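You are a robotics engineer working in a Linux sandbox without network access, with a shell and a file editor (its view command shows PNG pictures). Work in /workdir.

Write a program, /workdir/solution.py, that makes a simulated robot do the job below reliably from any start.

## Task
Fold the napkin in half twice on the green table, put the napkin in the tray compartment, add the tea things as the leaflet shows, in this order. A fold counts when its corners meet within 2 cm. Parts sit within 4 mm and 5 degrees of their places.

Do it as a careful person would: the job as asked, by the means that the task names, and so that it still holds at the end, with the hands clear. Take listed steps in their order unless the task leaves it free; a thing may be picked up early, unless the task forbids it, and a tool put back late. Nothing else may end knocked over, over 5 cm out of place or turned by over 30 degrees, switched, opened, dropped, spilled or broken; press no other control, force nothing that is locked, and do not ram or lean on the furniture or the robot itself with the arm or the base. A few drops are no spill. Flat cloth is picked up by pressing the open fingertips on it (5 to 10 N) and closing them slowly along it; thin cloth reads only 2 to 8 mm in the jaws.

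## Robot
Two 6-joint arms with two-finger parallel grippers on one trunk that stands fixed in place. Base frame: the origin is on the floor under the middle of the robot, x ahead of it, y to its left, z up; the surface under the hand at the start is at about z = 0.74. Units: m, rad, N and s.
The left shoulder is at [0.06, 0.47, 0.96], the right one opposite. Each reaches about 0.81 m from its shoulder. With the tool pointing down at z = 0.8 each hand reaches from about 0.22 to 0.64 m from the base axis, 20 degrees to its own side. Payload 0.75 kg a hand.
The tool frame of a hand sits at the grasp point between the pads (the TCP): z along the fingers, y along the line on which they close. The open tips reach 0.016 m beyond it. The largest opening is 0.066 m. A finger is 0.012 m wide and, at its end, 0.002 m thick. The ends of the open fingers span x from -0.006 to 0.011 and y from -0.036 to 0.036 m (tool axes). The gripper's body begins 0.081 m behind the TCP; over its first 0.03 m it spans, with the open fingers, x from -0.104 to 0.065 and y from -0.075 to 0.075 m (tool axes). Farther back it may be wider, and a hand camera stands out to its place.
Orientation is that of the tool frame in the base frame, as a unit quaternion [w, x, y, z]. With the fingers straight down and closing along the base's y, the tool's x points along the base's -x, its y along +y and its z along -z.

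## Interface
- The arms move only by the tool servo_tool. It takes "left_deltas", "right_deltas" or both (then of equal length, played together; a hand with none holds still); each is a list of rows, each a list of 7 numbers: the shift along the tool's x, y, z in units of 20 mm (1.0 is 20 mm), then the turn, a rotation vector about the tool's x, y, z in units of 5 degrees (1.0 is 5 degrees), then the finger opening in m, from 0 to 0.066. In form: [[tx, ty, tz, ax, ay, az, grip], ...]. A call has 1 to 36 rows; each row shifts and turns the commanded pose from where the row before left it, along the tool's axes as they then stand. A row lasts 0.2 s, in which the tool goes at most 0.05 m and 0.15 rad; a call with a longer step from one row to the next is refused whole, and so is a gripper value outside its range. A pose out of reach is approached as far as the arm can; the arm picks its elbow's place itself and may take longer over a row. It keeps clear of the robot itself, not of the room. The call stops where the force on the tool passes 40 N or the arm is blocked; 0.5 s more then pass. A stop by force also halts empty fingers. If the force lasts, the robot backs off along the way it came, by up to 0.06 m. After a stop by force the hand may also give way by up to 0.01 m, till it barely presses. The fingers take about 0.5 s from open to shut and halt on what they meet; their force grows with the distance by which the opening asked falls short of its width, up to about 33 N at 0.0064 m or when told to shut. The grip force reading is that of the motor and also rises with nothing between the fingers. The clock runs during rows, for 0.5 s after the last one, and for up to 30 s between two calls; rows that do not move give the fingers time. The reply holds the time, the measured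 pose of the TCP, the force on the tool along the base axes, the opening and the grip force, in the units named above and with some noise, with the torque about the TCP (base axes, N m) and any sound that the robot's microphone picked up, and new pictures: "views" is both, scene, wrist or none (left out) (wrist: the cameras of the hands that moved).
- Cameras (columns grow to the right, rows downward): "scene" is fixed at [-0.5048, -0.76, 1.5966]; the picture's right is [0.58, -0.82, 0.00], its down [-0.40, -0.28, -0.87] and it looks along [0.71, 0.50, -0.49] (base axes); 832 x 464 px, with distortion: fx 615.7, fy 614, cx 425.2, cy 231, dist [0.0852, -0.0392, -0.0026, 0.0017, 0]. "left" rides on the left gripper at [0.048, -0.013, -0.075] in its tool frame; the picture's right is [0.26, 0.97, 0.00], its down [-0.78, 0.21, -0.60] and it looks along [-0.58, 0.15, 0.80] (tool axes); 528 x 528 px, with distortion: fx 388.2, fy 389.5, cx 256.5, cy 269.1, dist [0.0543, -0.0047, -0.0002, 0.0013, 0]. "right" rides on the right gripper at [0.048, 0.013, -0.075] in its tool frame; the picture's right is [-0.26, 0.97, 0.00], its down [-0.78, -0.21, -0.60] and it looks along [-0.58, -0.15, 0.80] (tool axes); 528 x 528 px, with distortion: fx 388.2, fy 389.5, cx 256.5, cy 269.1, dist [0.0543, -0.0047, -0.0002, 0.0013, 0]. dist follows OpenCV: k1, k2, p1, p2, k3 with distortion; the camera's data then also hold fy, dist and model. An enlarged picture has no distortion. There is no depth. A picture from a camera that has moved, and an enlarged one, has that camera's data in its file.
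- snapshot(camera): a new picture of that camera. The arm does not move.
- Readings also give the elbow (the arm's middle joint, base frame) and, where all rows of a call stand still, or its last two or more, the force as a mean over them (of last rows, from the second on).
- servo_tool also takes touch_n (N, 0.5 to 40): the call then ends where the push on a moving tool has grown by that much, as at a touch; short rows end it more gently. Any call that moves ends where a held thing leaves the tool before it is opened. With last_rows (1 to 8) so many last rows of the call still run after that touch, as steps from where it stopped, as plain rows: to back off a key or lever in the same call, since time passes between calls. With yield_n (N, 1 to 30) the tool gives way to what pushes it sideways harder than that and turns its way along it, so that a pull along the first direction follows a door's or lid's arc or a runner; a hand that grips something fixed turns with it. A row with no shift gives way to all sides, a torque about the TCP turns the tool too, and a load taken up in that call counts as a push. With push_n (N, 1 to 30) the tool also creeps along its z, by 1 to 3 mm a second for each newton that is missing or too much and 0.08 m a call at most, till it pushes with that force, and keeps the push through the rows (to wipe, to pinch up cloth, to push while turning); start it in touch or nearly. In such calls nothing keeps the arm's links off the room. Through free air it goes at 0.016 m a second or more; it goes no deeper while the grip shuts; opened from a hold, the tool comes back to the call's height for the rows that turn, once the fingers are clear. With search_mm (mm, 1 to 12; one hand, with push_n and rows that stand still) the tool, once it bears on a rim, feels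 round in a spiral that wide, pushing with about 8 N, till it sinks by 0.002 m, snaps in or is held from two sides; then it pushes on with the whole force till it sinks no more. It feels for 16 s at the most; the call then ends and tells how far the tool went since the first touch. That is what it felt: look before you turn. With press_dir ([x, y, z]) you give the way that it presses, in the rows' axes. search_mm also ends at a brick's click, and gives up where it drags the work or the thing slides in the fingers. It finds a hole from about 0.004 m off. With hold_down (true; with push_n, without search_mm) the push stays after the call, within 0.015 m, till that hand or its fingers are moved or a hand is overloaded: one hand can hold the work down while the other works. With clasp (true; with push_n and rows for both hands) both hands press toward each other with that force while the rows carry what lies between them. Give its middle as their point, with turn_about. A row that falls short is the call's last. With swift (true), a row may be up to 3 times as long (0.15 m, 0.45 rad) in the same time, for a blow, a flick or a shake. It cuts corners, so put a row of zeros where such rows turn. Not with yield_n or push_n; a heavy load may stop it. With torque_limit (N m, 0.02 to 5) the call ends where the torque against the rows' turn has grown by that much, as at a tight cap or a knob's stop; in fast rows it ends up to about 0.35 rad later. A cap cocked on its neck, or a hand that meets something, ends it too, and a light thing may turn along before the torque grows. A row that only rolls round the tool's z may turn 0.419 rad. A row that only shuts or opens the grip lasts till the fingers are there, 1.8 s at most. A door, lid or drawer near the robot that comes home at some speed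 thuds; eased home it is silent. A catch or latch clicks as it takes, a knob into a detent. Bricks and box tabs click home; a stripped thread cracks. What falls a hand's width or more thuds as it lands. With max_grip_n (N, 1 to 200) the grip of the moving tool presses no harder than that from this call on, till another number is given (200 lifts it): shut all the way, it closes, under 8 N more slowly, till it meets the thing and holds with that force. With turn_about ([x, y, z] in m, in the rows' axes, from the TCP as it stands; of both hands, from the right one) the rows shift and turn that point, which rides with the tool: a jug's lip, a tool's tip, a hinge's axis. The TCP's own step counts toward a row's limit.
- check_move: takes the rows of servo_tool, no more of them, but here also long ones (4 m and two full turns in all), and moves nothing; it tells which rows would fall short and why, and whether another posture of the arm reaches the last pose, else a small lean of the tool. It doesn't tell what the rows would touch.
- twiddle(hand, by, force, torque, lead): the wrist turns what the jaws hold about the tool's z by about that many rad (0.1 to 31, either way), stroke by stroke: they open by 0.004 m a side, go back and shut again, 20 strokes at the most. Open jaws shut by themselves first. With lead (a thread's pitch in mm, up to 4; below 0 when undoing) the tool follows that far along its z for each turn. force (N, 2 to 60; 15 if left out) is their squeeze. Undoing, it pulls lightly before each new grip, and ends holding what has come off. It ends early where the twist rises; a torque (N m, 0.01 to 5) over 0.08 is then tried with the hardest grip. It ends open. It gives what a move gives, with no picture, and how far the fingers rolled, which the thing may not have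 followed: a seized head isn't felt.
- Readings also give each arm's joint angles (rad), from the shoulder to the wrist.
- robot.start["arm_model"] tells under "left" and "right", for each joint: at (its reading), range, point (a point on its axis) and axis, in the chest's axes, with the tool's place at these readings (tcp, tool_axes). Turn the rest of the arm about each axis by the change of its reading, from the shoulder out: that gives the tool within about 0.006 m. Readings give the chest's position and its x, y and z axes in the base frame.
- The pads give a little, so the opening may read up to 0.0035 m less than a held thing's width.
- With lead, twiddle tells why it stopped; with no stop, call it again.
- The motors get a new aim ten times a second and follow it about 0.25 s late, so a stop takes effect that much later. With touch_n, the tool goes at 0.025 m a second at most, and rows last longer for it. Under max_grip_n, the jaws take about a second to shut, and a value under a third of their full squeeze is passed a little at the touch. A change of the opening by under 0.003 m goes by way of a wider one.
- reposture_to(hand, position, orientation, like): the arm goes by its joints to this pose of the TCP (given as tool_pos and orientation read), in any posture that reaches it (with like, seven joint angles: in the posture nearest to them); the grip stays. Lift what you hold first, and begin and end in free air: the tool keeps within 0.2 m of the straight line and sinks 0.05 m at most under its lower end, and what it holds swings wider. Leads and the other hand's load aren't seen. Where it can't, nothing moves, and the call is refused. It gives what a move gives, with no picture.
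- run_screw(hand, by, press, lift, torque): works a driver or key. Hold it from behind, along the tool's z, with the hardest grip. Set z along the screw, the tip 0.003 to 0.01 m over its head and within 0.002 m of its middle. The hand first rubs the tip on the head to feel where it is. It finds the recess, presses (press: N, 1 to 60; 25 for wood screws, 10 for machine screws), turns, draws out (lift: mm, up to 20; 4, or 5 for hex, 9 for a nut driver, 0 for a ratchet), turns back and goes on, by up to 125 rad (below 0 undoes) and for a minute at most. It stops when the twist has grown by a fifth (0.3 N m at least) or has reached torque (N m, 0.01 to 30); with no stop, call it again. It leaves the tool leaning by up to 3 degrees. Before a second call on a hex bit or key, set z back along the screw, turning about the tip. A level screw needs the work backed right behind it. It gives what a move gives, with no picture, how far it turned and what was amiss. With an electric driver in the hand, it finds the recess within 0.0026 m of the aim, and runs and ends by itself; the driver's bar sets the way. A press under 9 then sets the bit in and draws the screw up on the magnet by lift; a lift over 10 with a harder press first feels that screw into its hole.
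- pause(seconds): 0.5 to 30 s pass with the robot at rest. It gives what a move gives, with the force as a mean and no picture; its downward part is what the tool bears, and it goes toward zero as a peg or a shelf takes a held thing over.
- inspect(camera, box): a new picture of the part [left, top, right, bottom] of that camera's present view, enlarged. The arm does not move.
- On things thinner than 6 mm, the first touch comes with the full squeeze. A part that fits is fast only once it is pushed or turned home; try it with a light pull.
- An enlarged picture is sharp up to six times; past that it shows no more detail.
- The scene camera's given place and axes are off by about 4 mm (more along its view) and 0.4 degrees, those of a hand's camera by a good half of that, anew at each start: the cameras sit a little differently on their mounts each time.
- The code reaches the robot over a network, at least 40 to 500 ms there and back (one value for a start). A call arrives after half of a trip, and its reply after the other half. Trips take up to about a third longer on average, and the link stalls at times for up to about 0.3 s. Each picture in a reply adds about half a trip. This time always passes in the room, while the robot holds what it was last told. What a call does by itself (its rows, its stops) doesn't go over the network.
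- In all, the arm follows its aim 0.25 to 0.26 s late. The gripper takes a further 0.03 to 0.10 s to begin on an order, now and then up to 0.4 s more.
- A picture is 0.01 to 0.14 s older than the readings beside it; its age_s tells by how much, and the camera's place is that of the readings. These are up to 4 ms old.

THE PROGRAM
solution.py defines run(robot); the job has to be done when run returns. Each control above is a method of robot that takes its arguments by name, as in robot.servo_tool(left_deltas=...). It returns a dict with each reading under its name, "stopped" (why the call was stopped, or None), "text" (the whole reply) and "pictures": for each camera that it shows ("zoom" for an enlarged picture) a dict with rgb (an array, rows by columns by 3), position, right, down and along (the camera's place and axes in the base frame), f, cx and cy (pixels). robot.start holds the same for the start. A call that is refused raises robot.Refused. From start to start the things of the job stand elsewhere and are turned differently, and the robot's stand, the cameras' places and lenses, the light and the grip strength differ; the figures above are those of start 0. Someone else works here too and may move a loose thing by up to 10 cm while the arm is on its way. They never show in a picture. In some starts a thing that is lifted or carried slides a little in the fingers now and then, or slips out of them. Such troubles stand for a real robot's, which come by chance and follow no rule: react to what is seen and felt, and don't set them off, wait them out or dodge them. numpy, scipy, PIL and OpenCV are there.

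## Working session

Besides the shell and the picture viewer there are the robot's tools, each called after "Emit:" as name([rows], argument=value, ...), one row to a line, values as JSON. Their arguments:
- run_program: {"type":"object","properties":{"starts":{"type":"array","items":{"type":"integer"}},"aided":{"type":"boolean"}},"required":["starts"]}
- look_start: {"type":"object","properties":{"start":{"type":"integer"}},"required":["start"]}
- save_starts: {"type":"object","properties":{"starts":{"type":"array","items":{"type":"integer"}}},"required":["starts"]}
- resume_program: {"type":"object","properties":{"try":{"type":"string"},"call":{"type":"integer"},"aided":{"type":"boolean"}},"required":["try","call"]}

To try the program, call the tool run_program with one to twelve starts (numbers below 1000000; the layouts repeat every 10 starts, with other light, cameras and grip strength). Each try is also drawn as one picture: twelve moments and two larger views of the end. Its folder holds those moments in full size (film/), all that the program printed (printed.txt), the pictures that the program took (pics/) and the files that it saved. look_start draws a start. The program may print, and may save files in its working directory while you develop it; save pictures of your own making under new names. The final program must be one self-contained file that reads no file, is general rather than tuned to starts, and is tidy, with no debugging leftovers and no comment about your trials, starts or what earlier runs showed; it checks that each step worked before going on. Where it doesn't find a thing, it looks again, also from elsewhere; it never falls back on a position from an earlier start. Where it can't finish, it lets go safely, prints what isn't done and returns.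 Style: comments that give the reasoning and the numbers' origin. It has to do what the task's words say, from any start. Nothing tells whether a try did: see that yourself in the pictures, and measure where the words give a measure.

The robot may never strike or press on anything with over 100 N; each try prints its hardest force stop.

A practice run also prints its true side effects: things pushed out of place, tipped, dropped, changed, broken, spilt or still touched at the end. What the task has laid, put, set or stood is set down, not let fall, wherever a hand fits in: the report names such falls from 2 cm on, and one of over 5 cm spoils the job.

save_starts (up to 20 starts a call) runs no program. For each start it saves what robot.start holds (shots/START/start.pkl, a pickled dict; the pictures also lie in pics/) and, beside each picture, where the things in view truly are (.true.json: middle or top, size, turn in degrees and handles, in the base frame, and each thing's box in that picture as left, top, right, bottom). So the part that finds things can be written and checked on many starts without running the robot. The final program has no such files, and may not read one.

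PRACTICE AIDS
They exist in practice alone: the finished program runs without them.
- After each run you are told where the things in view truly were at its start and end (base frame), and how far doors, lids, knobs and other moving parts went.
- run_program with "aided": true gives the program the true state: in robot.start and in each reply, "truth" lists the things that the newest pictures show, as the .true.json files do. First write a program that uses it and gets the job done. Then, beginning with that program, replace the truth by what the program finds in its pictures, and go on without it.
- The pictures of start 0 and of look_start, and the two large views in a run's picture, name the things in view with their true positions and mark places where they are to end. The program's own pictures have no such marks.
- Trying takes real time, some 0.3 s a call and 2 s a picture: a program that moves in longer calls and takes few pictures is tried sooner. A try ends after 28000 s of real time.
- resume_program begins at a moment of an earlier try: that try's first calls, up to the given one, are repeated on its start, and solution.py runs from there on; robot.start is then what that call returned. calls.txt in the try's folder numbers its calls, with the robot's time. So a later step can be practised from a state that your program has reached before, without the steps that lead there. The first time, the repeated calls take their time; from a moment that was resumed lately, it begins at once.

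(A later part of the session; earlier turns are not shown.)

View /tmp/m0.png

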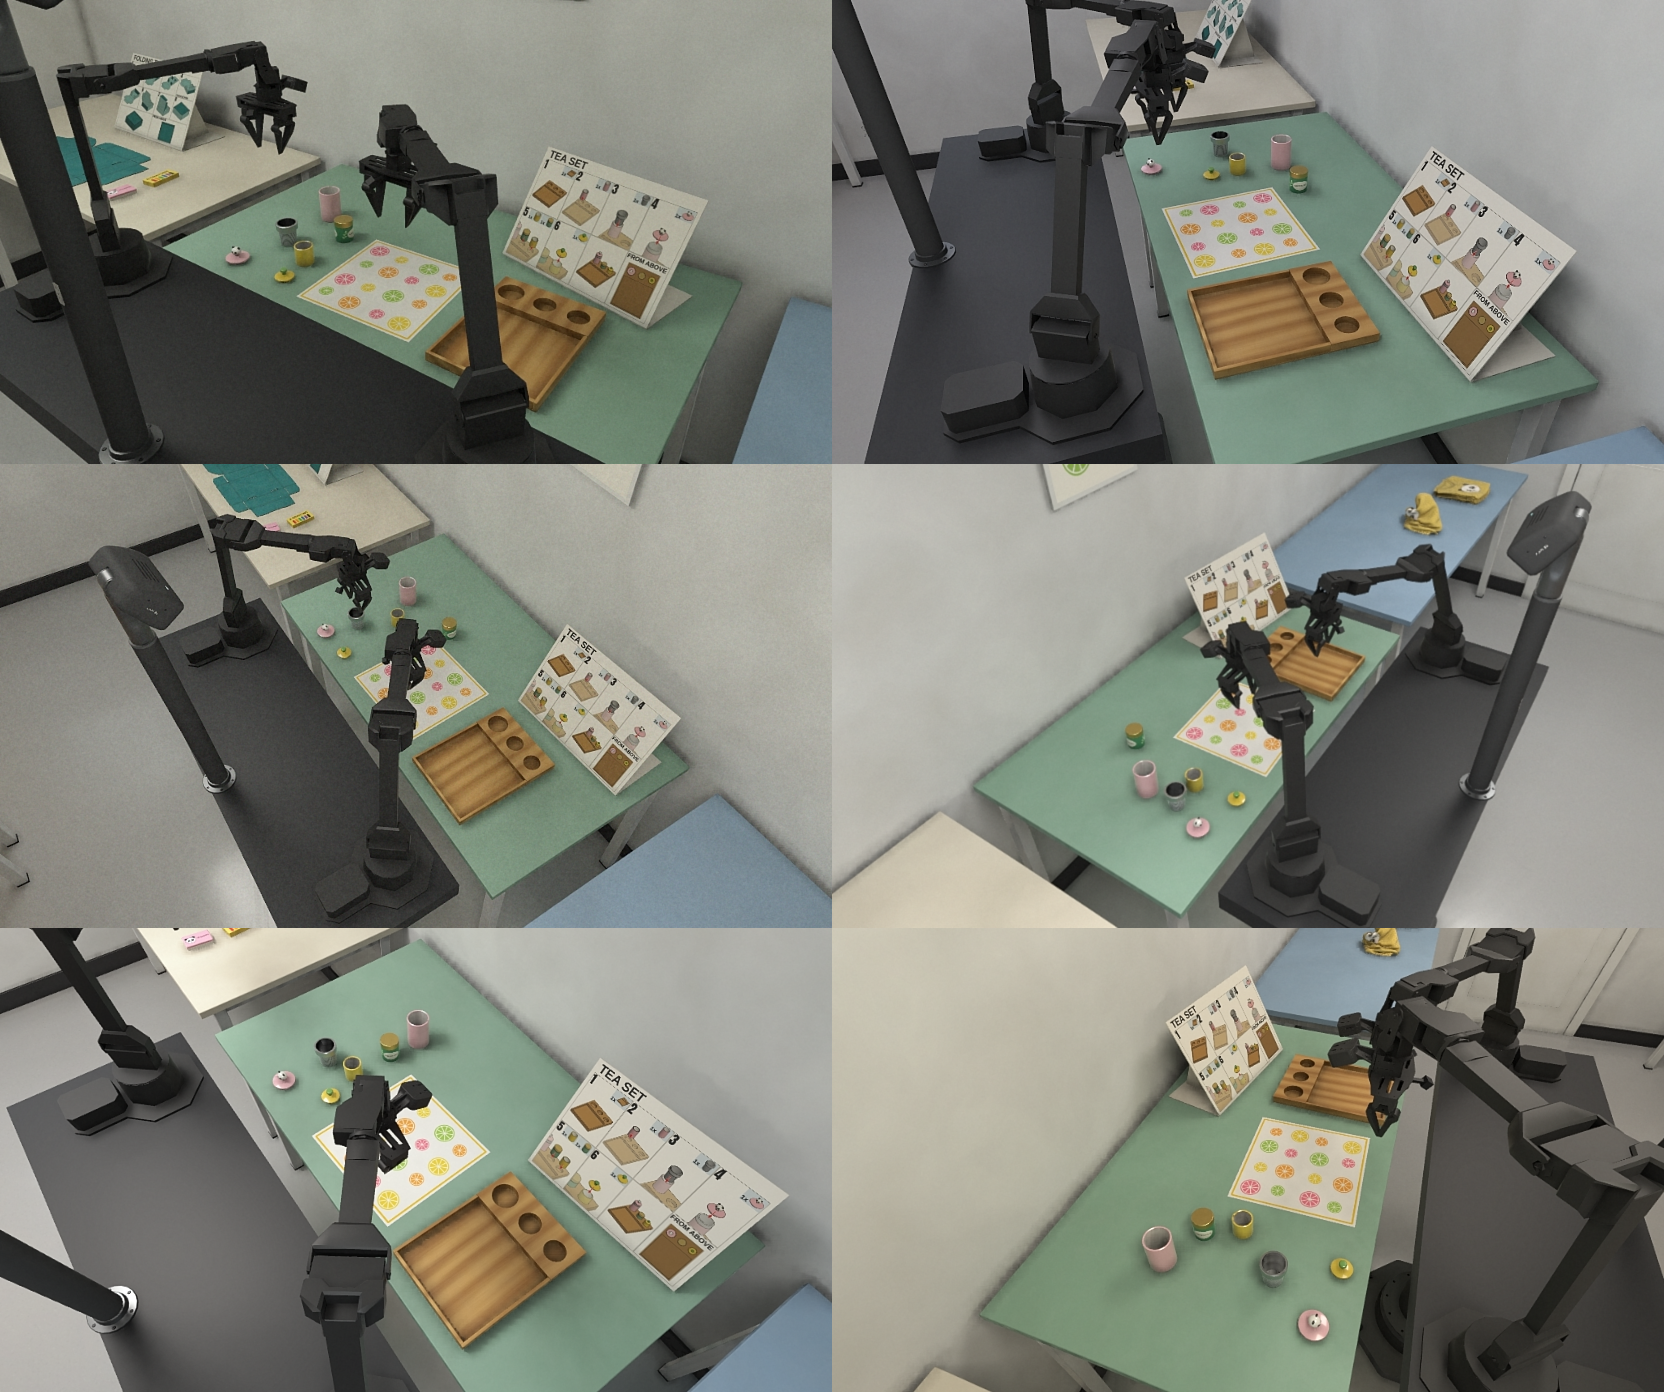

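View /tmp/m1.png

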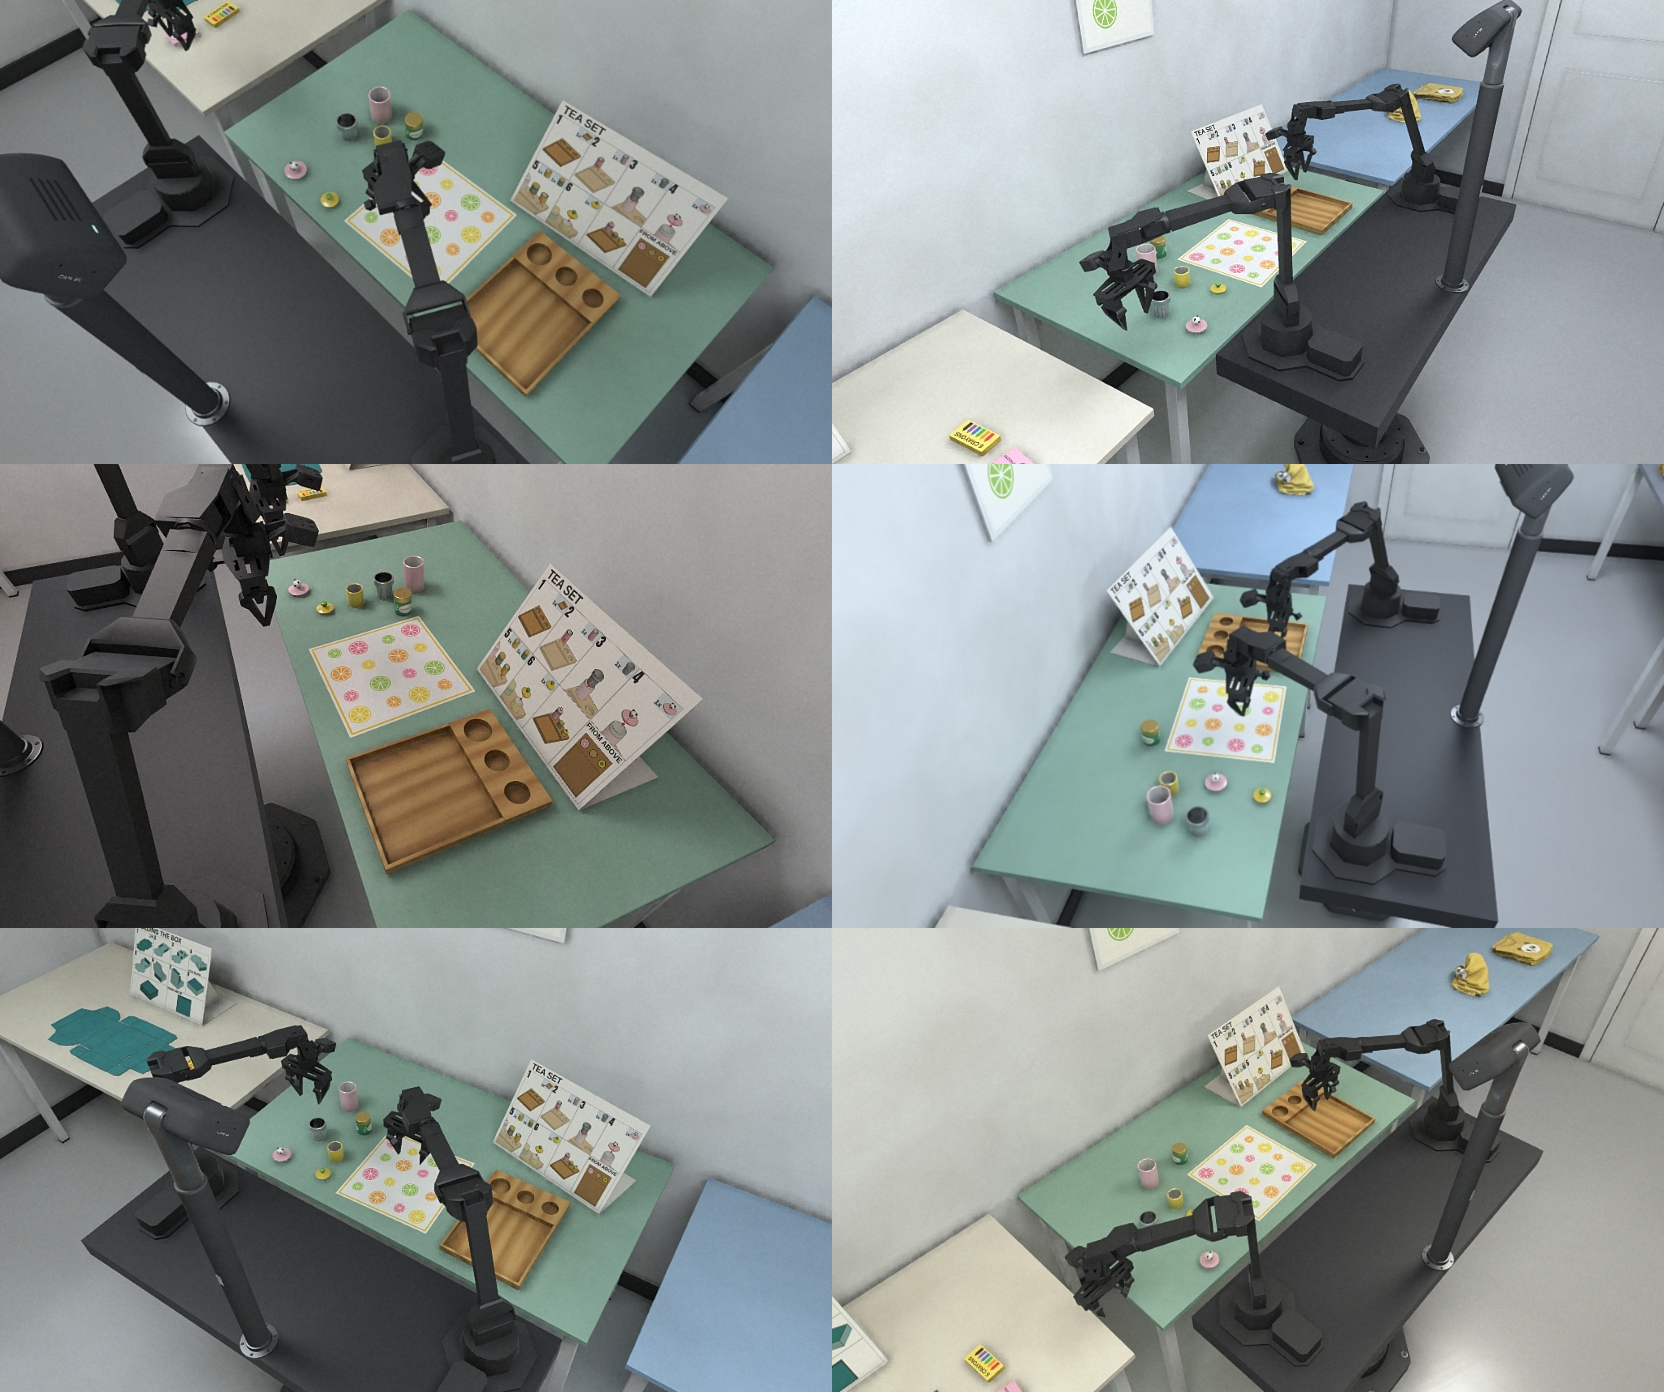

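```bash
cd /workdir; python3 -c "
import json,pickle,glob
import numpy as np
np.set_printoptions(precision=3,suppress=True,linewidth=200)
for i in range(20):
    T={}
    for f in glob.glob(f'shots/{i}/pics/*.true.json'):
        for t in json.load(open(f))['things']: T[t['name']]=t
    d=pickle.load(open(f'shots/{i}/start.pkl','rb'))
    s=d['pictures']['scene']
    print(i,'scene',s['position'],s['f'],'L',d['left_tool_pos'],d['left_orientation'],'R',d['right_tool_pos'],d['right_orientation'],d['chest position'], d['pictures']['left']['f'],d['pictures']['left']['rgb'].shape,s['rgb'].shape)
    print('    ',d['arm_model']['left']['point'][0],d['arm_model']['right']['point'][0])
    for n,t in sorted(T.items()):
        print('    ',n,t.get('centre',t.get('top')),t.get('size'),t.get('yaw'),t.get('corners',''))
" | cut -c1-260
```

```text
0 scene [-0.505 -0.76   1.597] 615.7 L [0.3714, 0.2884, 1.0839] [-0.004, 0.001, 1.0, 0.003] R [0.342, -0.0911, 1.0286] [-0.004, -0.001, 1.0, -0.005] [-0.0001, 0.0001, 0.9599] 388.2 (528, 528, 3) (464, 832, 3)
     [0.06, 0.47, -0.0481] [0.06, -0.47, -0.048]
     bamboo tea tray [0.466, -0.315, 0.752] [0.25, 0.34, 0.024] -90.0 
     green table [0.614, 0.0, 0.74] [1.29, 0.71] -90.0 
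     green tea caddy [0.578, 0.282, 0.771] [0.051, 0.051, 0.063] -62.0 
     napkin [0.474, 0.04, 0.74] None None [[0.323, -0.128, 0.74], [0.642, -0.111, 0.74], [0.625, 0.208, 0.74], [0.306, 0.191, 0.74]]
     panda lid [0.336, 0.434, 0.759] [0.06, 0.06, 0.039] -76.0 
     pink tea beaker [0.647, 0.395, 0.785] [0.06, 0.06, 0.09] -105.0 
     steel tea strainer [0.472, 0.388, 0.773] [0.058, 0.058, 0.066] -102.0 
     tray compartment [0.418, -0.315, 0.746] [0.234, 0.228] -90.0 
     yellow sugar lid [0.343, 0.269, 0.755] [0.048, 0.048, 0.03] -60.0 
     yellow sugar pot [0.427, 0.282, 0.766] [0.048, 0.048, 0.052] -114.0 
1 scene [ 0.139 -1.226  1.63 ] 615.7 L [0.3636, 0.2075, 1.0367] [-0.004, 0.0, 1.0, 0.004] R [0.286, -0.0499, 1.0813] [-0.003, -0.001, 1.0, -0.005] [0.0, -0.0, 0.96] 388.2 (528, 528, 3) (464, 832, 3)
     [0.06, 0.47, -0.048] [0.06, -0.47, -0.0481]
     green table [0.614, 0.0, 0.74] [1.29, 0.71] -90.0 
     green tea caddy [0.692, 0.176, 0.771] [0.051, 0.051, 0.063] -94.0 
     napkin [0.474, 0.04, 0.74] None None [[0.323, -0.128, 0.74], [0.642, -0.111, 0.74], [0.625, 0.208, 0.74], [0.306, 0.191, 0.74]]
     panda lid [0.315, 0.407, 0.759] [0.06, 0.06, 0.039] -72.0 
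     pink tea beaker [0.69, 0.318, 0.785] [0.06, 0.06, 0.09] -56.0 
     steel tea strainer [0.537, 0.449, 0.773] [0.058, 0.058, 0.066] -92.0 
     tray compartment [0.418, -0.315, 0.746] [0.234, 0.228] -90.0 
     yellow sugar lid [0.475, 0.318, 0.755] [0.048, 0.048, 0.03] -106.0 
     yellow sugar pot [0.556, 0.322, 0.766] [0.048, 0.048, 0.052] -77.0 
2 scene [-0.187 -1.02   2.335] 615.7 L [0.3593, 0.215, 1.0407] [-0.004, 0.0, 1.0, 0.003] R [0.3433, -0.0863, 1.0039] [-0.004, -0.001, 1.0, -0.006] [-0.0, 0.0, 0.96] 388.2 (528, 528, 3) (464, 832, 3)
     [0.06, 0.47, -0.048] [0.06, -0.47, -0.0481]
     bamboo tea tray [0.466, -0.315, 0.752] [0.25, 0.34, 0.024] -90.0 
     green table [0.614, 0.0, 0.74] [1.29, 0.71] -90.0 
     green tea caddy [0.679, 0.177, 0.771] [0.051, 0.051, 0.063] -85.0 
     napkin [0.474, 0.04, 0.74] None None [[0.323, -0.128, 0.74], [0.642, -0.111, 0.74], [0.625, 0.208, 0.74], [0.306, 0.191, 0.74]]
     panda lid [0.322, 0.419, 0.759] [0.06, 0.06, 0.039] -69.0 
     pink tea beaker [0.648, 0.398, 0.785] [0.06, 0.06, 0.09] -102.0 
     steel tea strainer [0.431, 0.388, 0.773] [0.058, 0.058, 0.066] -56.0 
     tray compartment [0.418, -0.315, 0.746] [0.234, 0.228] -90.0 
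     yellow sugar lid [0.328, 0.297, 0.755] [0.048, 0.048, 0.03] -123.0 
     yellow sugar pot [0.558, 0.32, 0.766] [0.048, 0.048, 0.052] -127.0 
3 scene [-0.292  1.175  2.055] 615.7 L [0.3678, 0.1997, 1.0241] [-0.004, 0.001, 1.0, 0.004] R [0.2838, -0.0592, 1.0562] [-0.004, 0.0, 1.0, -0.006] [-0.0002, 0.0, 0.96] 388.2 (528, 528, 3) (464, 832, 3)
     [0.06, 0.47, -0.048] [0.06, -0.47, -0.0481]
     green table [0.614, 0.0, 0.74] [1.29, 0.71] -90.0 
     green tea caddy [0.701, 0.286, 0.771] [0.051, 0.051, 0.063] -100.0 
     napkin [0.474, 0.04, 0.74] None None [[0.323, -0.128, 0.74], [0.642, -0.111, 0.74], [0.625, 0.208, 0.74], [0.306, 0.191, 0.74]]
     panda lid [0.361, 0.439, 0.759] [0.06, 0.06, 0.039] -78.0 
     pink tea beaker [0.556, 0.408, 0.785] [0.06, 0.06, 0.09] -96.0 
     steel tea strainer [0.455, 0.405, 0.773] [0.058, 0.058, 0.066] -81.0 
     tray compartment [0.418, -0.315, 0.746] [0.234, 0.228] -90.0 
     yellow sugar lid [0.329, 0.306, 0.755] [0.048, 0.048, 0.03] -61.0 
     yellow sugar pot [0.455, 0.327, 0.766] [0.048, 0.048, 0.052] -74.0 
4 scene [ 0.115 -0.562  1.85 ] 519.0 L [0.2953, 0.7456, 1.0315] [-0.009, 0.0, 1.0, -0.01] R [0.3395, -0.0995, 1.0068] [-0.004, -0.001, 1.0, -0.004] [-0.0, -0.0001, 0.9601] 388.2 (528, 528, 3) (464, 832, 3)
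     [0.06, 0.47, -0.0481] [0.06, -0.47, -0.048]
     bamboo tea tray [0.466, -0.315, 0.752] [0.25, 0.34, 0.024] -90.0 
     green table [0.614, 0.0, 0.74] [1.29, 0.71] -90.0 
     green tea caddy [0.618, 0.296, 0.771] [0.051, 0.051, 0.063] -114.0 
     napkin [0.474, 0.04, 0.74] None None [[0.323, -0.128, 0.74], [0.642, -0.112, 0.74], [0.625, 0.208, 0.74], [0.306, 0.191, 0.74]]
     panda lid [0.334, 0.383, 0.759] [0.06, 0.06, 0.039] -76.0 
     pink sticker tin [0.384, 1.035, 0.748] [0.085, 0.054, 0.017] -6.0 
     pink tea beaker [0.71, 0.292, 0.785] [0.06, 0.06, 0.09] -128.0 
     steel tea strainer [0.466, 0.376, 0.773] [0.058, 0.058, 0.066] -95.0 
     tray compartment [0.418, -0.315, 0.746] [0.234, 0.228] -90.0 
     yellow sugar lid [0.408, 0.267, 0.755] [0.048, 0.048, 0.03] -85.0 
     yellow sugar pot [0.498, 0.294, 0.766] [0.048, 0.048, 0.052] -117.0 
5 scene [0.335 0.799 1.573] 417.4 L [0.3125, 0.1672, 1.0626] [-0.003, 0.001, 1.0, 0.004] R [0.3485, -0.0624, 0.995] [-0.005, 0.0, 1.0, -0.005] [-0.0, 0.0001, 0.9599] 388.2 (528, 528, 3) (464, 832, 3)
     [0.06, 0.47, -0.048] [0.06, -0.47, -0.0481]
     bamboo tea tray [0.466, -0.315, 0.752] [0.25, 0.34, 0.024] -90.0 
     green table [0.614, 0.0, 0.74] [1.29, 0.71] -90.0 
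     green tea caddy [0.634, 0.325, 0.771] [0.051, 0.051, 0.063] -69.0 
     napkin [0.474, 0.04, 0.74] None None [[0.323, -0.128, 0.74], [0.642, -0.112, 0.74], [0.625, 0.208, 0.74], [0.306, 0.191, 0.74]]
     panda lid [0.341, 0.452, 0.759] [0.06, 0.06, 0.039] -100.0 
     pink tea beaker [0.688, 0.423, 0.785] [0.06, 0.06, 0.09] -65.0 
     steel tea strainer [0.447, 0.383, 0.773] [0.058, 0.058, 0.066] -95.0 
     tray compartment [0.418, -0.315, 0.746] [0.234, 0.228] -90.0 
     yellow sugar lid [0.313, 0.313, 0.755] [0.048, 0.048, 0.03] -55.0 
     yellow sugar pot [0.551, 0.292, 0.766] [0.048, 0.048, 0.052] -107.0 
6 scene [-0.119 -0.546  2.123] 615.7 L [0.2864, 0.7531, 0.9911] [-0.011, 0.0, 1.0, -0.014] R [0.2849, -0.0541, 1.0772] [-0.003, 0.0, 1.0, -0.005] [0.0001, -0.0001, 0.9599] 388.2 (528, 528, 3) (464, 832, 3)
     [0.06, 0.47, -0.048] [0.06, -0.47, -0.0481]
     green table [0.614, 0.0, 0.74] [1.29, 0.71] -90.0 
     green tea caddy [0.637, 0.272, 0.771] [0.051, 0.051, 0.063] -109.0 
     napkin [0.474, 0.04, 0.74] None None [[0.323, -0.128, 0.74], [0.642, -0.112, 0.74], [0.625, 0.208, 0.74], [0.306, 0.191, 0.74]]
     panda lid [0.314, 0.399, 0.759] [0.06, 0.06, 0.039] -66.0 
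     pink sticker tin [0.384, 1.035, 0.748] [0.085, 0.054, 0.017] -6.0 
     pink tea beaker [0.613, 0.382, 0.785] [0.06, 0.06, 0.09] -85.0 
     steel tea strainer [0.499, 0.394, 0.773] [0.058, 0.058, 0.066] -53.0 
     tray compartment [0.418, -0.315, 0.746] [0.234, 0.228] -90.0 
     yellow crayon pack [0.524, 1.03, 0.748] [0.1, 0.05, 0.016] 5.0 
     yellow sugar lid [0.319, 0.262, 0.755] [0.048, 0.048, 0.03] -98.0 
     yellow sugar pot [0.549, 0.305, 0.766] [0.048, 0.048, 0.052] -92.0 
7 scene [-0.52   1.513  1.843] 615.7 L [0.2867, 0.7535, 1.0047] [-0.013, 0.0, 1.0, -0.015] R [0.3423, -0.0891, 1.0143] [-0.004, -0.001, 1.0, -0.005] [-0.0001, -0.0, 0.9601] 388.2 (528, 528, 3) (464, 832, 3)
     [0.06, 0.47, -0.048] [0.06, -0.47, -0.0481]
     bamboo tea tray [0.466, -0.315, 0.752] [0.25, 0.34, 0.024] -90.0 
     green table [0.614, 0.0, 0.74] [1.29, 0.71] -90.0 
     green tea caddy [0.695, 0.218, 0.771] [0.051, 0.051, 0.063] -115.0 
     napkin [0.474, 0.04, 0.74] None None [[0.323, -0.128, 0.74], [0.642, -0.112, 0.74], [0.625, 0.208, 0.74], [0.306, 0.191, 0.74]]
     panda lid [0.352, 0.458, 0.759] [0.06, 0.06, 0.039] -77.0 
     pink sticker tin [0.384, 1.035, 0.748] [0.085, 0.054, 0.017] -6.0 
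     pink tea beaker [0.653, 0.32, 0.785] [0.06, 0.06, 0.09] -66.0 
     steel tea strainer [0.476, 0.462, 0.773] [0.058, 0.058, 0.066] -65.0 
     tray compartment [0.418, -0.315, 0.746] [0.234, 0.228] -90.0 
     yellow crayon pack [0.524, 1.03, 0.748] [0.1, 0.05, 0.016] 5.0 
     yellow sugar lid [0.407, 0.279, 0.755] [0.048, 0.048, 0.03] -113.0 
     yellow sugar pot [0.521, 0.311, 0.766] [0.048, 0.048, 0.052] -124.0 
8 scene [ 0.295 -0.727  1.549] 448.0 L [0.3574, 0.2179, 1.0328] [-0.004, 0.001, 1.0, 0.004] R [0.2836, -0.0584, 1.0763] [-0.004, 0.0, 1.0, -0.007] [-0.0001, -0.0001, 0.9599] 388.2 (528, 528, 3) (464, 832, 3)
     [0.06, 0.47, -0.048] [0.06, -0.47, -0.0481]
     green table [0.664, 0.0, 0.74] [1.29, 0.71] -90.0 
     green tea caddy [0.643, 0.245, 0.771] [0.051, 0.051, 0.063] -85.0 
     napkin [0.524, 0.04, 0.74] None None [[0.373, -0.128, 0.74], [0.692, -0.112, 0.74], [0.675, 0.208, 0.74], [0.356, 0.191, 0.74]]
     panda lid [0.391, 0.447, 0.759] [0.06, 0.06, 0.039] -68.0 
     pink tea beaker [0.713, 0.334, 0.785] [0.06, 0.06, 0.09] -111.0 
     steel tea strainer [0.618, 0.33, 0.773] [0.058, 0.058, 0.066] -75.0 
     tray compartment [0.468, -0.315, 0.746] [0.234, 0.228] -90.0 
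     yellow sugar lid [0.438, 0.332, 0.755] [0.048, 0.048, 0.03] -86.0 
     yellow sugar pot [0.53, 0.33, 0.766] [0.048, 0.048, 0.052] -115.0 
9 scene [0.137 1.302 2.098] 615.7 L [0.3736, 0.2573, 1.0373] [-0.003, 0.0, 1.0, 0.003] R [0.3419, -0.0905, 0.979] [-0.003, -0.001, 1.0, -0.004] [-0.0, 0.0001, 0.96] 388.2 (528, 528, 3) (464, 832, 3)
     [0.06, 0.47, -0.048] [0.06, -0.47, -0.0481]
     bamboo tea tray [0.466, -0.315, 0.752] [0.25, 0.34, 0.024] -90.0 
     green table [0.614, 0.0, 0.74] [1.29, 0.71] -90.0 
     green tea caddy [0.674, 0.174, 0.771] [0.051, 0.051, 0.063] -107.0 
     napkin [0.474, 0.04, 0.74] None None [[0.323, -0.128, 0.74], [0.642, -0.111, 0.74], [0.625, 0.208, 0.74], [0.306, 0.191, 0.74]]
     panda lid [0.45, 0.297, 0.759] [0.06, 0.06, 0.039] -70.0 
     pink tea beaker [0.563, 0.424, 0.785] [0.06, 0.06, 0.09] -96.0 
     steel tea strainer [0.457, 0.449, 0.773] [0.058, 0.058, 0.066] -102.0 
     tray compartment [0.418, -0.315, 0.746] [0.234, 0.228] -90.0 
     yellow sugar lid [0.317, 0.316, 0.755] [0.048, 0.048, 0.03] -110.0 
     yellow sugar pot [0.568, 0.339, 0.766] [0.048, 0.048, 0.052] -99.0 
10 scene [-0.58  -0.716  2.2  ] 615.7 L [0.3753, 0.2917, 1.043] [-0.004, 0.001, 1.0, 0.003] R [0.3459, -0.0751, 1.0269] [-0.004, -0.001, 1.0, -0.005] [0.0, -0.0002, 0.9602] 388.2 (528, 528, 3) (464, 832, 3)
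     [0.06, 0.47, -0.048] [0.06, -0.47, -0.0481]
     bamboo tea tray [0.466, -0.315, 0.752] [0.25, 0.34, 0.024] -90.0 
     green table [0.614, 0.0, 0.74] [1.29, 0.71] -90.0 
     green tea caddy [0.578, 0.281, 0.771] [0.051, 0.051, 0.063] -62.0 
     napkin [0.474, 0.04, 0.74] None None [[0.323, -0.128, 0.74], [0.642, -0.112, 0.74], [0.625, 0.208, 0.74], [0.306, 0.191, 0.74]]
     panda lid [0.336, 0.433, 0.759] [0.06, 0.06, 0.039] -76.0 
     pink tea beaker [0.648, 0.395, 0.785] [0.06, 0.06, 0.09] -105.0 
     steel tea strainer [0.472, 0.388, 0.773] [0.058, 0.058, 0.066] -102.0 
     tray compartment [0.418, -0.315, 0.746] [0.234, 0.228] -90.0 
     yellow sugar lid [0.343, 0.269, 0.755] [0.048, 0.048, 0.03] -60.0 
     yellow sugar pot [0.427, 0.282, 0.766] [0.048, 0.048, 0.052] -114.0 
11 scene [-0.502  1.097  2.322] 615.7 L [0.2898, 0.7498, 0.9704] [-0.011, 0.001, 1.0, -0.014] R [0.3326, -0.1213, 1.0376] [-0.004, 0.0, 1.0, -0.005] [-0.0001, 0.0001, 0.9601] 388.2 (528, 528, 3) (464, 832, 3)
     [0.06, 0.47, -0.0481] [0.06, -0.47, -0.0481]
     bamboo tea tray [0.466, -0.315, 0.752] [0.25, 0.34, 0.024] -90.0 
     green table [0.614, 0.0, 0.74] [1.29, 0.71] -90.0 
     green tea caddy [0.692, 0.175, 0.771] [0.051, 0.051, 0.063] -94.0 
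     napkin [0.474, 0.04, 0.74] None None [[0.323, -0.128, 0.74], [0.642, -0.112, 0.74], [0.625, 0.208, 0.74], [0.306, 0.191, 0.74]]
     panda lid [0.315, 0.407, 0.759] [0.06, 0.06, 0.039] -72.0 
     pink sticker tin [0.384, 1.035, 0.748] [0.085, 0.054, 0.017] -6.0 
     pink tea beaker [0.69, 0.318, 0.785] [0.06, 0.06, 0.09] -56.0 
     steel tea strainer [0.537, 0.449, 0.773] [0.058, 0.058, 0.066] -92.0 
     tray compartment [0.418, -0.315, 0.746] [0.234, 0.228] -90.0 
     yellow crayon pack [0.524, 1.03, 0.748] [0.1, 0.05, 0.016] 5.0 
     yellow sugar lid [0.475, 0.317, 0.755] [0.048, 0.048, 0.03] -106.0 
     yellow sugar pot [0.556, 0.322, 0.766] [0.048, 0.048, 0.052] -77.0 
12 scene [ 0.134 -0.59   1.85 ] 446.8 L [0.2832, 0.7552, 0.9808] [-0.011, 0.0, 1.0, -0.015] R [0.3485, -0.0635, 1.0055] [-0.003, 0.0, 1.0, -0.006] [-0.0, -0.0001, 0.9599] 388.2 (528, 528, 3) (464, 832, 3)
     [0.06, 0.47, -0.048] [0.06, -0.47, -0.0481]
     bamboo tea tray [0.466, -0.315, 0.752] [0.25, 0.34, 0.024] -90.0 
     green table [0.614, 0.0, 0.74] [1.29, 0.71] -90.0 
     green tea caddy [0.679, 0.177, 0.771] [0.051, 0.051, 0.063] -85.0 
     napkin [0.474, 0.04, 0.74] None None [[0.323, -0.128, 0.74], [0.642, -0.112, 0.74], [0.625, 0.208, 0.74], [0.306, 0.191, 0.74]]
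     panda lid [0.322, 0.419, 0.759] [0.06, 0.06, 0.039] -69.0 
     pink sticker tin [0.384, 1.035, 0.748] [0.085, 0.054, 0.017] -6.0 
     pink tea beaker [0.648, 0.398, 0.785] [0.06, 0.06, 0.09] -102.0 
     steel tea strainer [0.432, 0.388, 0.773] [0.058, 0.058, 0.066] -56.0 
     tray compartment [0.418, -0.315, 0.746] [0.234, 0.228] -90.0 
     yellow crayon pack [0.524, 1.03, 0.748] [0.1, 0.05, 0.016] 5.0 
     yellow sugar lid [0.328, 0.297, 0.755] [0.048, 0.048, 0.03] -123.0 
     yellow sugar pot [0.558, 0.32, 0.766] [0.048, 0.048, 0.052] -127.0 
13 scene [0.125 0.864 1.767] 529.3 L [0.2788, 0.7598, 1.0077] [-0.011, 0.0, 1.0, -0.015] R [0.2772, -0.0845, 1.0591] [-0.004, 0.001, 1.0, -0.006] [0.0001, 0.0001, 0.9601] 388.2 (528, 528, 3) (464, 832, 3)
     [0.06, 0.47, -0.048] [0.06, -0.47, -0.0481]
     bamboo tea tray [0.466, -0.315, 0.752] [0.25, 0.34, 0.024] -90.0 
     green table [0.614, 0.0, 0.74] [1.29, 0.71] -90.0 
     green tea caddy [0.702, 0.286, 0.771] [0.051, 0.051, 0.063] -100.0 
     napkin [0.474, 0.04, 0.74] None None [[0.323, -0.128, 0.74], [0.642, -0.112, 0.74], [0.625, 0.208, 0.74], [0.306, 0.191, 0.74]]
     panda lid [0.361, 0.439, 0.759] [0.06, 0.06, 0.039] -78.0 
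     pink sticker tin [0.384, 1.035, 0.748] [0.085, 0.054, 0.017] -6.0 
     pink tea beaker [0.556, 0.407, 0.785] [0.06, 0.06, 0.09] -96.0 
     steel tea strainer [0.455, 0.405, 0.773] [0.058, 0.058, 0.066] -81.0 
     tray compartment [0.418, -0.315, 0.746] [0.234, 0.228] -90.0 
     yellow crayon pack [0.524, 1.03, 0.748] [0.1, 0.05, 0.016] 5.0 
     yellow sugar lid [0.329, 0.306, 0.755] [0.048, 0.048, 0.03] -61.0 
     yellow sugar pot [0.455, 0.327, 0.766] [0.048, 0.048, 0.052] -74.0 
14 scene [-0.239  1.126  1.853] 615.7 L [0.2953, 0.7457, 1.0047] [-0.012, 0.0, 1.0, -0.015] R [0.3363, -0.111, 1.0073] [-0.004, 0.0, 1.0, -0.005] [-0.0, -0.0, 0.9597] 388.2 (528, 528, 3) (464, 832, 3)
     [0.06, 0.47, -0.0481] [0.06, -0.47, -0.0481]
     bamboo tea tray [0.466, -0.315, 0.752] [0.25, 0.34, 0.024] -90.0 
     green table [0.614, 0.0, 0.74] [1.29, 0.71] -90.0 
     green tea caddy [0.618, 0.296, 0.771] [0.051, 0.051, 0.063] -114.0 
     napkin [0.474, 0.04, 0.74] None None [[0.323, -0.128, 0.74], [0.642, -0.112, 0.74], [0.625, 0.208, 0.74], [0.306, 0.191, 0.74]]
     panda lid [0.334, 0.383, 0.759] [0.06, 0.06, 0.039] -76.0 
     pink sticker tin [0.384, 1.035, 0.748] [0.085, 0.054, 0.017] -6.0 
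     pink tea beaker [0.71, 0.292, 0.785] [0.06, 0.06, 0.09] -128.0 
     steel tea strainer [0.466, 0.376, 0.773] [0.058, 0.058, 0.066] -95.0 
     tray compartment [0.418, -0.315, 0.746] [0.234, 0.228] -90.0 
     yellow crayon pack [0.524, 1.03, 0.748] [0.1, 0.05, 0.016] 5.0 
     yellow sugar lid [0.408, 0.267, 0.755] [0.048, 0.048, 0.03] -85.0 
     yellow sugar pot [0.498, 0.294, 0.766] [0.048, 0.048, 0.052] -117.0 
15 scene [-0.426  1.483  1.938] 615.7 L [0.2815, 0.757, 0.9947] [-0.012, 0.0, 1.0, -0.014] R [0.2776, -0.0834, 1.0499] [-0.003, 0.001, 1.0, -0.005] [0.0, 0.0, 0.9599] 388.2 (528, 528, 3) (464, 832, 3)
     [0.06, 0.47, -0.048] [0.06, -0.47, -0.0481]
     bamboo tea tray [0.466, -0.315, 0.752] [0.25, 0.34, 0.024] -90.0 
     green table [0.614, 0.0, 0.74] [1.29, 0.71] -90.0 
     green tea caddy [0.634, 0.325, 0.771] [0.051, 0.051, 0.063] -69.0 
     napkin [0.474, 0.04, 0.74] None None [[0.323, -0.128, 0.74], [0.642, -0.112, 0.74], [0.625, 0.208, 0.74], [0.306, 0.191, 0.74]]
     panda lid [0.341, 0.452, 0.759] [0.06, 0.06, 0.039] -100.0 
     pink sticker tin [0.384, 1.035, 0.748] [0.085, 0.054, 0.017] -6.0 
     pink tea beaker [0.688, 0.423, 0.785] [0.06, 0.06, 0.09] -65.0 
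     steel tea strainer [0.447, 0.383, 0.773] [0.058, 0.058, 0.066] -95.0 
     tray compartment [0.418, -0.315, 0.746] [0.234, 0.228] -90.0 
     yellow crayon pack [0.524, 1.03, 0.748] [0.1, 0.05, 0.016] 5.0 
     yellow sugar lid [0.313, 0.313, 0.755] [0.048, 0.048, 0.03] -55.0 
     yellow sugar pot [0.551, 0.292, 0.766] [0.048, 0.048, 0.052] -107.0 
16 scene [-0.005 -0.429  1.806] 505.3 L [0.287, 0.7544, 1.0445] [-0.01, 0.0, 1.0, -0.014] R [0.3954, -0.1344, 0.9756] [-0.004, -0.001, 1.0, -0.004] [0.0001, -0.0, 0.9599] 388.2 (528, 528, 3) (464, 832, 3)
     [0.06, 0.47, -0.048] [0.06, -0.47, -0.0481]
     bamboo tea tray [0.466, -0.315, 0.752] [0.25, 0.34, 0.024] -90.0 
     green tea caddy [0.637, 0.272, 0.771] [0.051, 0.051, 0.063] -109.0 
     napkin [0.474, 0.04, 0.74] None None [[0.323, -0.128, 0.74], [0.642, -0.112, 0.74], [0.625, 0.208, 0.74], [0.306, 0.191, 0.74]]
     panda lid [0.314, 0.399, 0.759] [0.06, 0.06, 0.039] -66.0 
     pink sticker tin [0.384, 1.035, 0.748] [0.085, 0.054, 0.017] -6.0 
     pink tea beaker [0.613, 0.382, 0.785] [0.06, 0.06, 0.09] -85.0 
     steel tea strainer [0.499, 0.394, 0.773] [0.058, 0.058, 0.066] -53.0 
     tea tray leaflet [0.772, -0.272, 0.873] [0.42, 0.193, 0.265] -86.0 
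     tray compartment [0.418, -0.315, 0.746] [0.234, 0.228] -90.0 
     yellow sugar lid [0.319, 0.262, 0.755] [0.048, 0.048, 0.03] -98.0 
     yellow sugar pot [0.549, 0.305, 0.766] [0.048, 0.048, 0.052] -92.0 
17 scene [0.046 1.077 1.723] 615.7 L [0.3461, 0.2347, 1.0792] [-0.004, 0.001, 1.0, 0.003] R [0.2797, -0.0759, 1.0452] [-0.002, 0.0, 1.0, -0.004] [0.0001, -0.0, 0.9601] 388.2 (528, 528, 3) (464, 832, 3)
     [0.06, 0.47, -0.048] [0.06, -0.47, -0.0481]
     bamboo tea tray [0.466, -0.315, 0.752] [0.25, 0.34, 0.024] -90.0 
     green table [0.614, 0.0, 0.74] [1.29, 0.71] -90.0 
     green tea caddy [0.695, 0.219, 0.771] [0.051, 0.051, 0.063] -115.0 
     napkin [0.474, 0.04, 0.74] None None [[0.323, -0.128, 0.74], [0.642, -0.111, 0.74], [0.625, 0.208, 0.74], [0.306, 0.191, 0.74]]
     panda lid [0.352, 0.458, 0.759] [0.06, 0.06, 0.039] -77.0 
     pink tea beaker [0.653, 0.32, 0.785] [0.06, 0.06, 0.09] -66.0 
     steel tea strainer [0.476, 0.462, 0.773] [0.058, 0.058, 0.066] -65.0 
     tray compartment [0.418, -0.315, 0.746] [0.234, 0.228] -90.0 
     yellow sugar lid [0.407, 0.279, 0.755] [0.048, 0.048, 0.03] -113.0 
     yellow sugar pot [0.52, 0.311, 0.766] [0.048, 0.048, 0.052] -124.0 
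18 scene [0.062 0.686 1.817] 513.3 L [0.2882, 0.7509, 0.9873] [-0.012, -0.001, 1.0, -0.015] R [0.3481, -0.0631, 1.0182] [-0.004, 0.0, 1.0, -0.006] [-0.0001, -0.0001, 0.9599] 388.2 (528, 528, 3) (464, 832, 3)
     [0.06, 0.47, -0.048] [0.06, -0.47, -0.0481]
     bamboo tea tray [0.516, -0.315, 0.752] [0.25, 0.34, 0.024] -90.0 
     green table [0.664, 0.0, 0.74] [1.29, 0.71] -90.0 
     green tea caddy [0.643, 0.245, 0.771] [0.051, 0.051, 0.063] -85.0 
     napkin [0.524, 0.04, 0.74] None None [[0.373, -0.128, 0.74], [0.692, -0.112, 0.74], [0.675, 0.208, 0.74], [0.356, 0.191, 0.74]]
     panda lid [0.391, 0.447, 0.759] [0.06, 0.06, 0.039] -68.0 
     pink sticker tin [0.434, 1.035, 0.748] [0.085, 0.054, 0.017] -6.0 
     pink tea beaker [0.713, 0.334, 0.785] [0.06, 0.06, 0.09] -111.0 
     steel tea strainer [0.618, 0.33, 0.773] [0.058, 0.058, 0.066] -75.0 
     yellow sugar lid [0.438, 0.332, 0.755] [0.048, 0.048, 0.03] -86.0 
     yellow sugar pot [0.53, 0.33, 0.766] [0.048, 0.048, 0.052] -115.0 
19 scene [-0.097  1.203  2.128] 615.7 L [0.4781, 0.3441, 0.9869] [-0.005, 0.001, 1.0, 0.002] R [0.2781, -0.0821, 1.0696] [-0.003, -0.001, 1.0, -0.004] [0.0, -0.0001, 0.9598] 388.2 (528, 528, 3) (464, 832, 3)
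     [0.06, 0.47, -0.0481] [0.06, -0.47, -0.048]
     green table [0.614, 0.0, 0.74] [1.29, 0.71] -90.0 
     green tea caddy [0.674, 0.174, 0.771] [0.051, 0.051, 0.063] -107.0 
     napkin [0.474, 0.04, 0.74] None None [[0.323, -0.128, 0.74], [0.642, -0.112, 0.74], [0.625, 0.208, 0.74], [0.306, 0.191, 0.74]]
     panda lid [0.45, 0.297, 0.759] [0.06, 0.06, 0.039] -70.0 
     pink tea beaker [0.564, 0.424, 0.785] [0.06, 0.06, 0.09] -96.0 
     steel tea strainer [0.458, 0.449, 0.773] [0.058, 0.058, 0.066] -102.0 
     tray compartment [0.418, -0.315, 0.746] [0.234, 0.228] -90.0 
     yellow sugar lid [0.317, 0.316, 0.755] [0.048, 0.048, 0.03] -110.0 
     yellow sugar pot [0.569, 0.339, 0.766] [0.048, 0.048, 0.052] -99.0 
```

```bash
cd /workdir; cat > solution.py <<'E'
import json
from PIL import Image
def run(robot):
    print(json.dumps(robot.start.get('truth')))
    for n,b in dict(leaf=[470,90,710,350],l1=[520,95,640,215],l2=[470,160,590,280],l3=[560,160,710,310],l4=[530,230,650,350],things=[280,80,440,170],lid=[280,105,345,160],pots=[340,85,435,160],tray=[340,235,560,415]).items():
        r=robot.inspect(camera='scene',box=b)
        p=r['pictures']['zoom']
        print(n,r['text'],{k:v for k,v in p.items() if k!='rgb'},p['rgb'].shape)
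        Image.fromarray(p['rgb']).save(f'z_{n}.png')
E
```

```text
(no output)
```

Emit:
run_program(starts=[8], aided=true)

```text
start 8: the program ran to its end; ended at 5 s after 9 calls; force stops 0; side effects: none; picture: runs/002_start8/film.png
truly, at the start (base frame, m): napkin middle [0.524, 0.04, 0.74], its own corners [[0.356, 0.191, 0.74], [0.373, -0.128, 0.74], [0.692, -0.112, 0.74], [0.675, 0.208, 0.74]], 100% lying open; green table top [0.664, 0.0, 0.74], turned -90.0 degrees; tray compartment top [0.468, -0.315, 0.746], turned -90.0 degrees; pink tea beaker middle [0.713, 0.334, 0.785], turned -111.0 degrees; steel tea strainer middle [0.618, 0.33, 0.773], turned -75.0 degrees; panda lid middle [0.391, 0.447, 0.759], turned -68.0 degrees; green tea caddy middle [0.643, 0.245, 0.771], turned -85.0 degrees; yellow sugar pot middle [0.53, 0.33, 0.766], turned -115.0 degrees; yellow sugar lid middle [0.438, 0.332, 0.755], turned -86.0 degrees
truly, at the end (base frame, m): napkin middle [0.524, 0.04, 0.74], its own corners [[0.356, 0.191, 0.74], [0.373, -0.128, 0.74], [0.692, -0.112, 0.74], [0.675, 0.208, 0.74]], 100% lying open; green table top [0.664, 0.0, 0.74], turned -90.0 degrees; tray compartment top [0.468, -0.315, 0.746], turned -90.0 degrees; pink tea beaker middle [0.713, 0.334, 0.785], turned -111.0 degrees; steel tea strainer middle [0.618, 0.33, 0.773], turned -75.0 degrees; panda lid middle [0.391, 0.447, 0.759], turned -68.0 degrees; green tea caddy middle [0.643, 0.245, 0.771], turned -85.0 degrees; yellow sugar pot middle [0.53, 0.33, 0.766], turned -115.0 degrees; yellow sugar lid middle [0.438, 0.332, 0.755], turned -86.0 degrees
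2, -0.746 ]), 'f': 798.6, 'cx': 130.1, 'cy': 249.1, 'age_s': 0.024} (461, 832, 3)
l1 3.87 times; it has an f, cx and cy of its own {'position': array([ 0.2948, -0.727 ,  1.5491]), 'right': array([ 0.9208, -0.39  ,  0.    ]), 'down': array([-0.2909, -0.6869, -0.6659]), 'along': array([ 0.2597,  0.6132, -0.746 ]), 'f': 1735.3, 'cx': -173.2, 'cy': 520.6, 'age_s': 0.038} (461, 832, 3)
l2 3.84 times; it has an f, cx and cy of its own {'position': array([ 0.2948, -0.727 ,  1.5491]), 'right': array([ 0.9208, -0.39  ,  0.    ]), 'down': array([-0.2909, -0.6869, -0.6659]), 'along': array([ 0.2597,  0.6132, -0.746 ]), 'f': 1721.4, 'cx': 17.6, 'cy': 272.0, 'age_s': 0.032} (461, 832, 3)
l3 3.10 times; it has an f, cx and cy of its own {'position': array([ 0.2948, -0.727 ,  1.5491]), 'right': array([ 0.9208, -0.39  ,  0.    ]), 'down': array([-0.2909, -0.6869, -0.6659]), 'along': array([ 0.2597,  0.6132, -0.746 ]), 'f': 1386.9, 'cx': -218.4, 'cy': 217.4, 'age_s': 0.029} (461, 832, 3)
l4 3.86 times; it has an f, cx and cy of its own {'position': array([ 0.2948, -0.727 ,  1.5491]), 'right': array([ 0.9208, -0.39  ,  0.    ]), 'down': array([-0.2909, -0.6869, -0.6659]), 'along': array([ 0.2597,  0.6132, -0.746 ]), 'f': 1730.6, 'cx': -209.9, 'cy': 3.6, 'age_s': 0.03} (461, 832, 3)
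things 5.17 times; it has an f, cx and cy of its own {'position': array([ 0.2948, -0.727 ,  1.5491]), 'right': array([ 0.9208, -0.39  ,  0.    ]), 'down': array([-0.2909, -0.6869, -0.6659]), 'along': array([ 0.2597,  0.6132, -0.746 ]), 'f': 2315.3, 'cx': 749.8, 'cy': 773.3, 'age_s': 0.031} (461, 832, 3)
lid 8.43 times; it has an f, cx and cy of its own {'position': array([ 0.2948, -0.727 ,  1.5491]), 'right': array([ 0.9208, -0.39  ,  0.    ]), 'down': array([-0.2909, -0.6869, -0.6659]), 'along': array([ 0.2597,  0.6132, -0.746 ]), 'f': 3778.4, 'cx': 1357.7, 'cy': 1053.9, 'age_s': 0.031} (461, 832, 3)
pots 6.23 times; it has an f, cx and cy of its own {'position': array([ 0.2948, -0.727 ,  1.5491]), 'right': array([ 0.9208, -0.39  ,  0.    ]), 'down': array([-0.2909, -0.6869, -0.6659]), 'along': array([ 0.2597,  0.6132, -0.746 ]), 'f': 2788.8, 'cx': 649.6, 'cy': 901.0, 'age_s': 0.031} (461, 832, 3)
tray 2.58 times; it has an f, cx and cy of its own {'position': array([ 0.2948, -0.727 ,  1.5491]), 'right': array([ 0.9208, -0.39  ,  0.    ]), 'down': array([-0.2909, -0.6869, -0.6659]), 'along': array([ 0.2597,  0.6132, -0.746 ]), 'f': 1156.1, 'cx': 353.2, 'cy': -10.4, 'age_s': 0.028} (461, 832, 3)
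```

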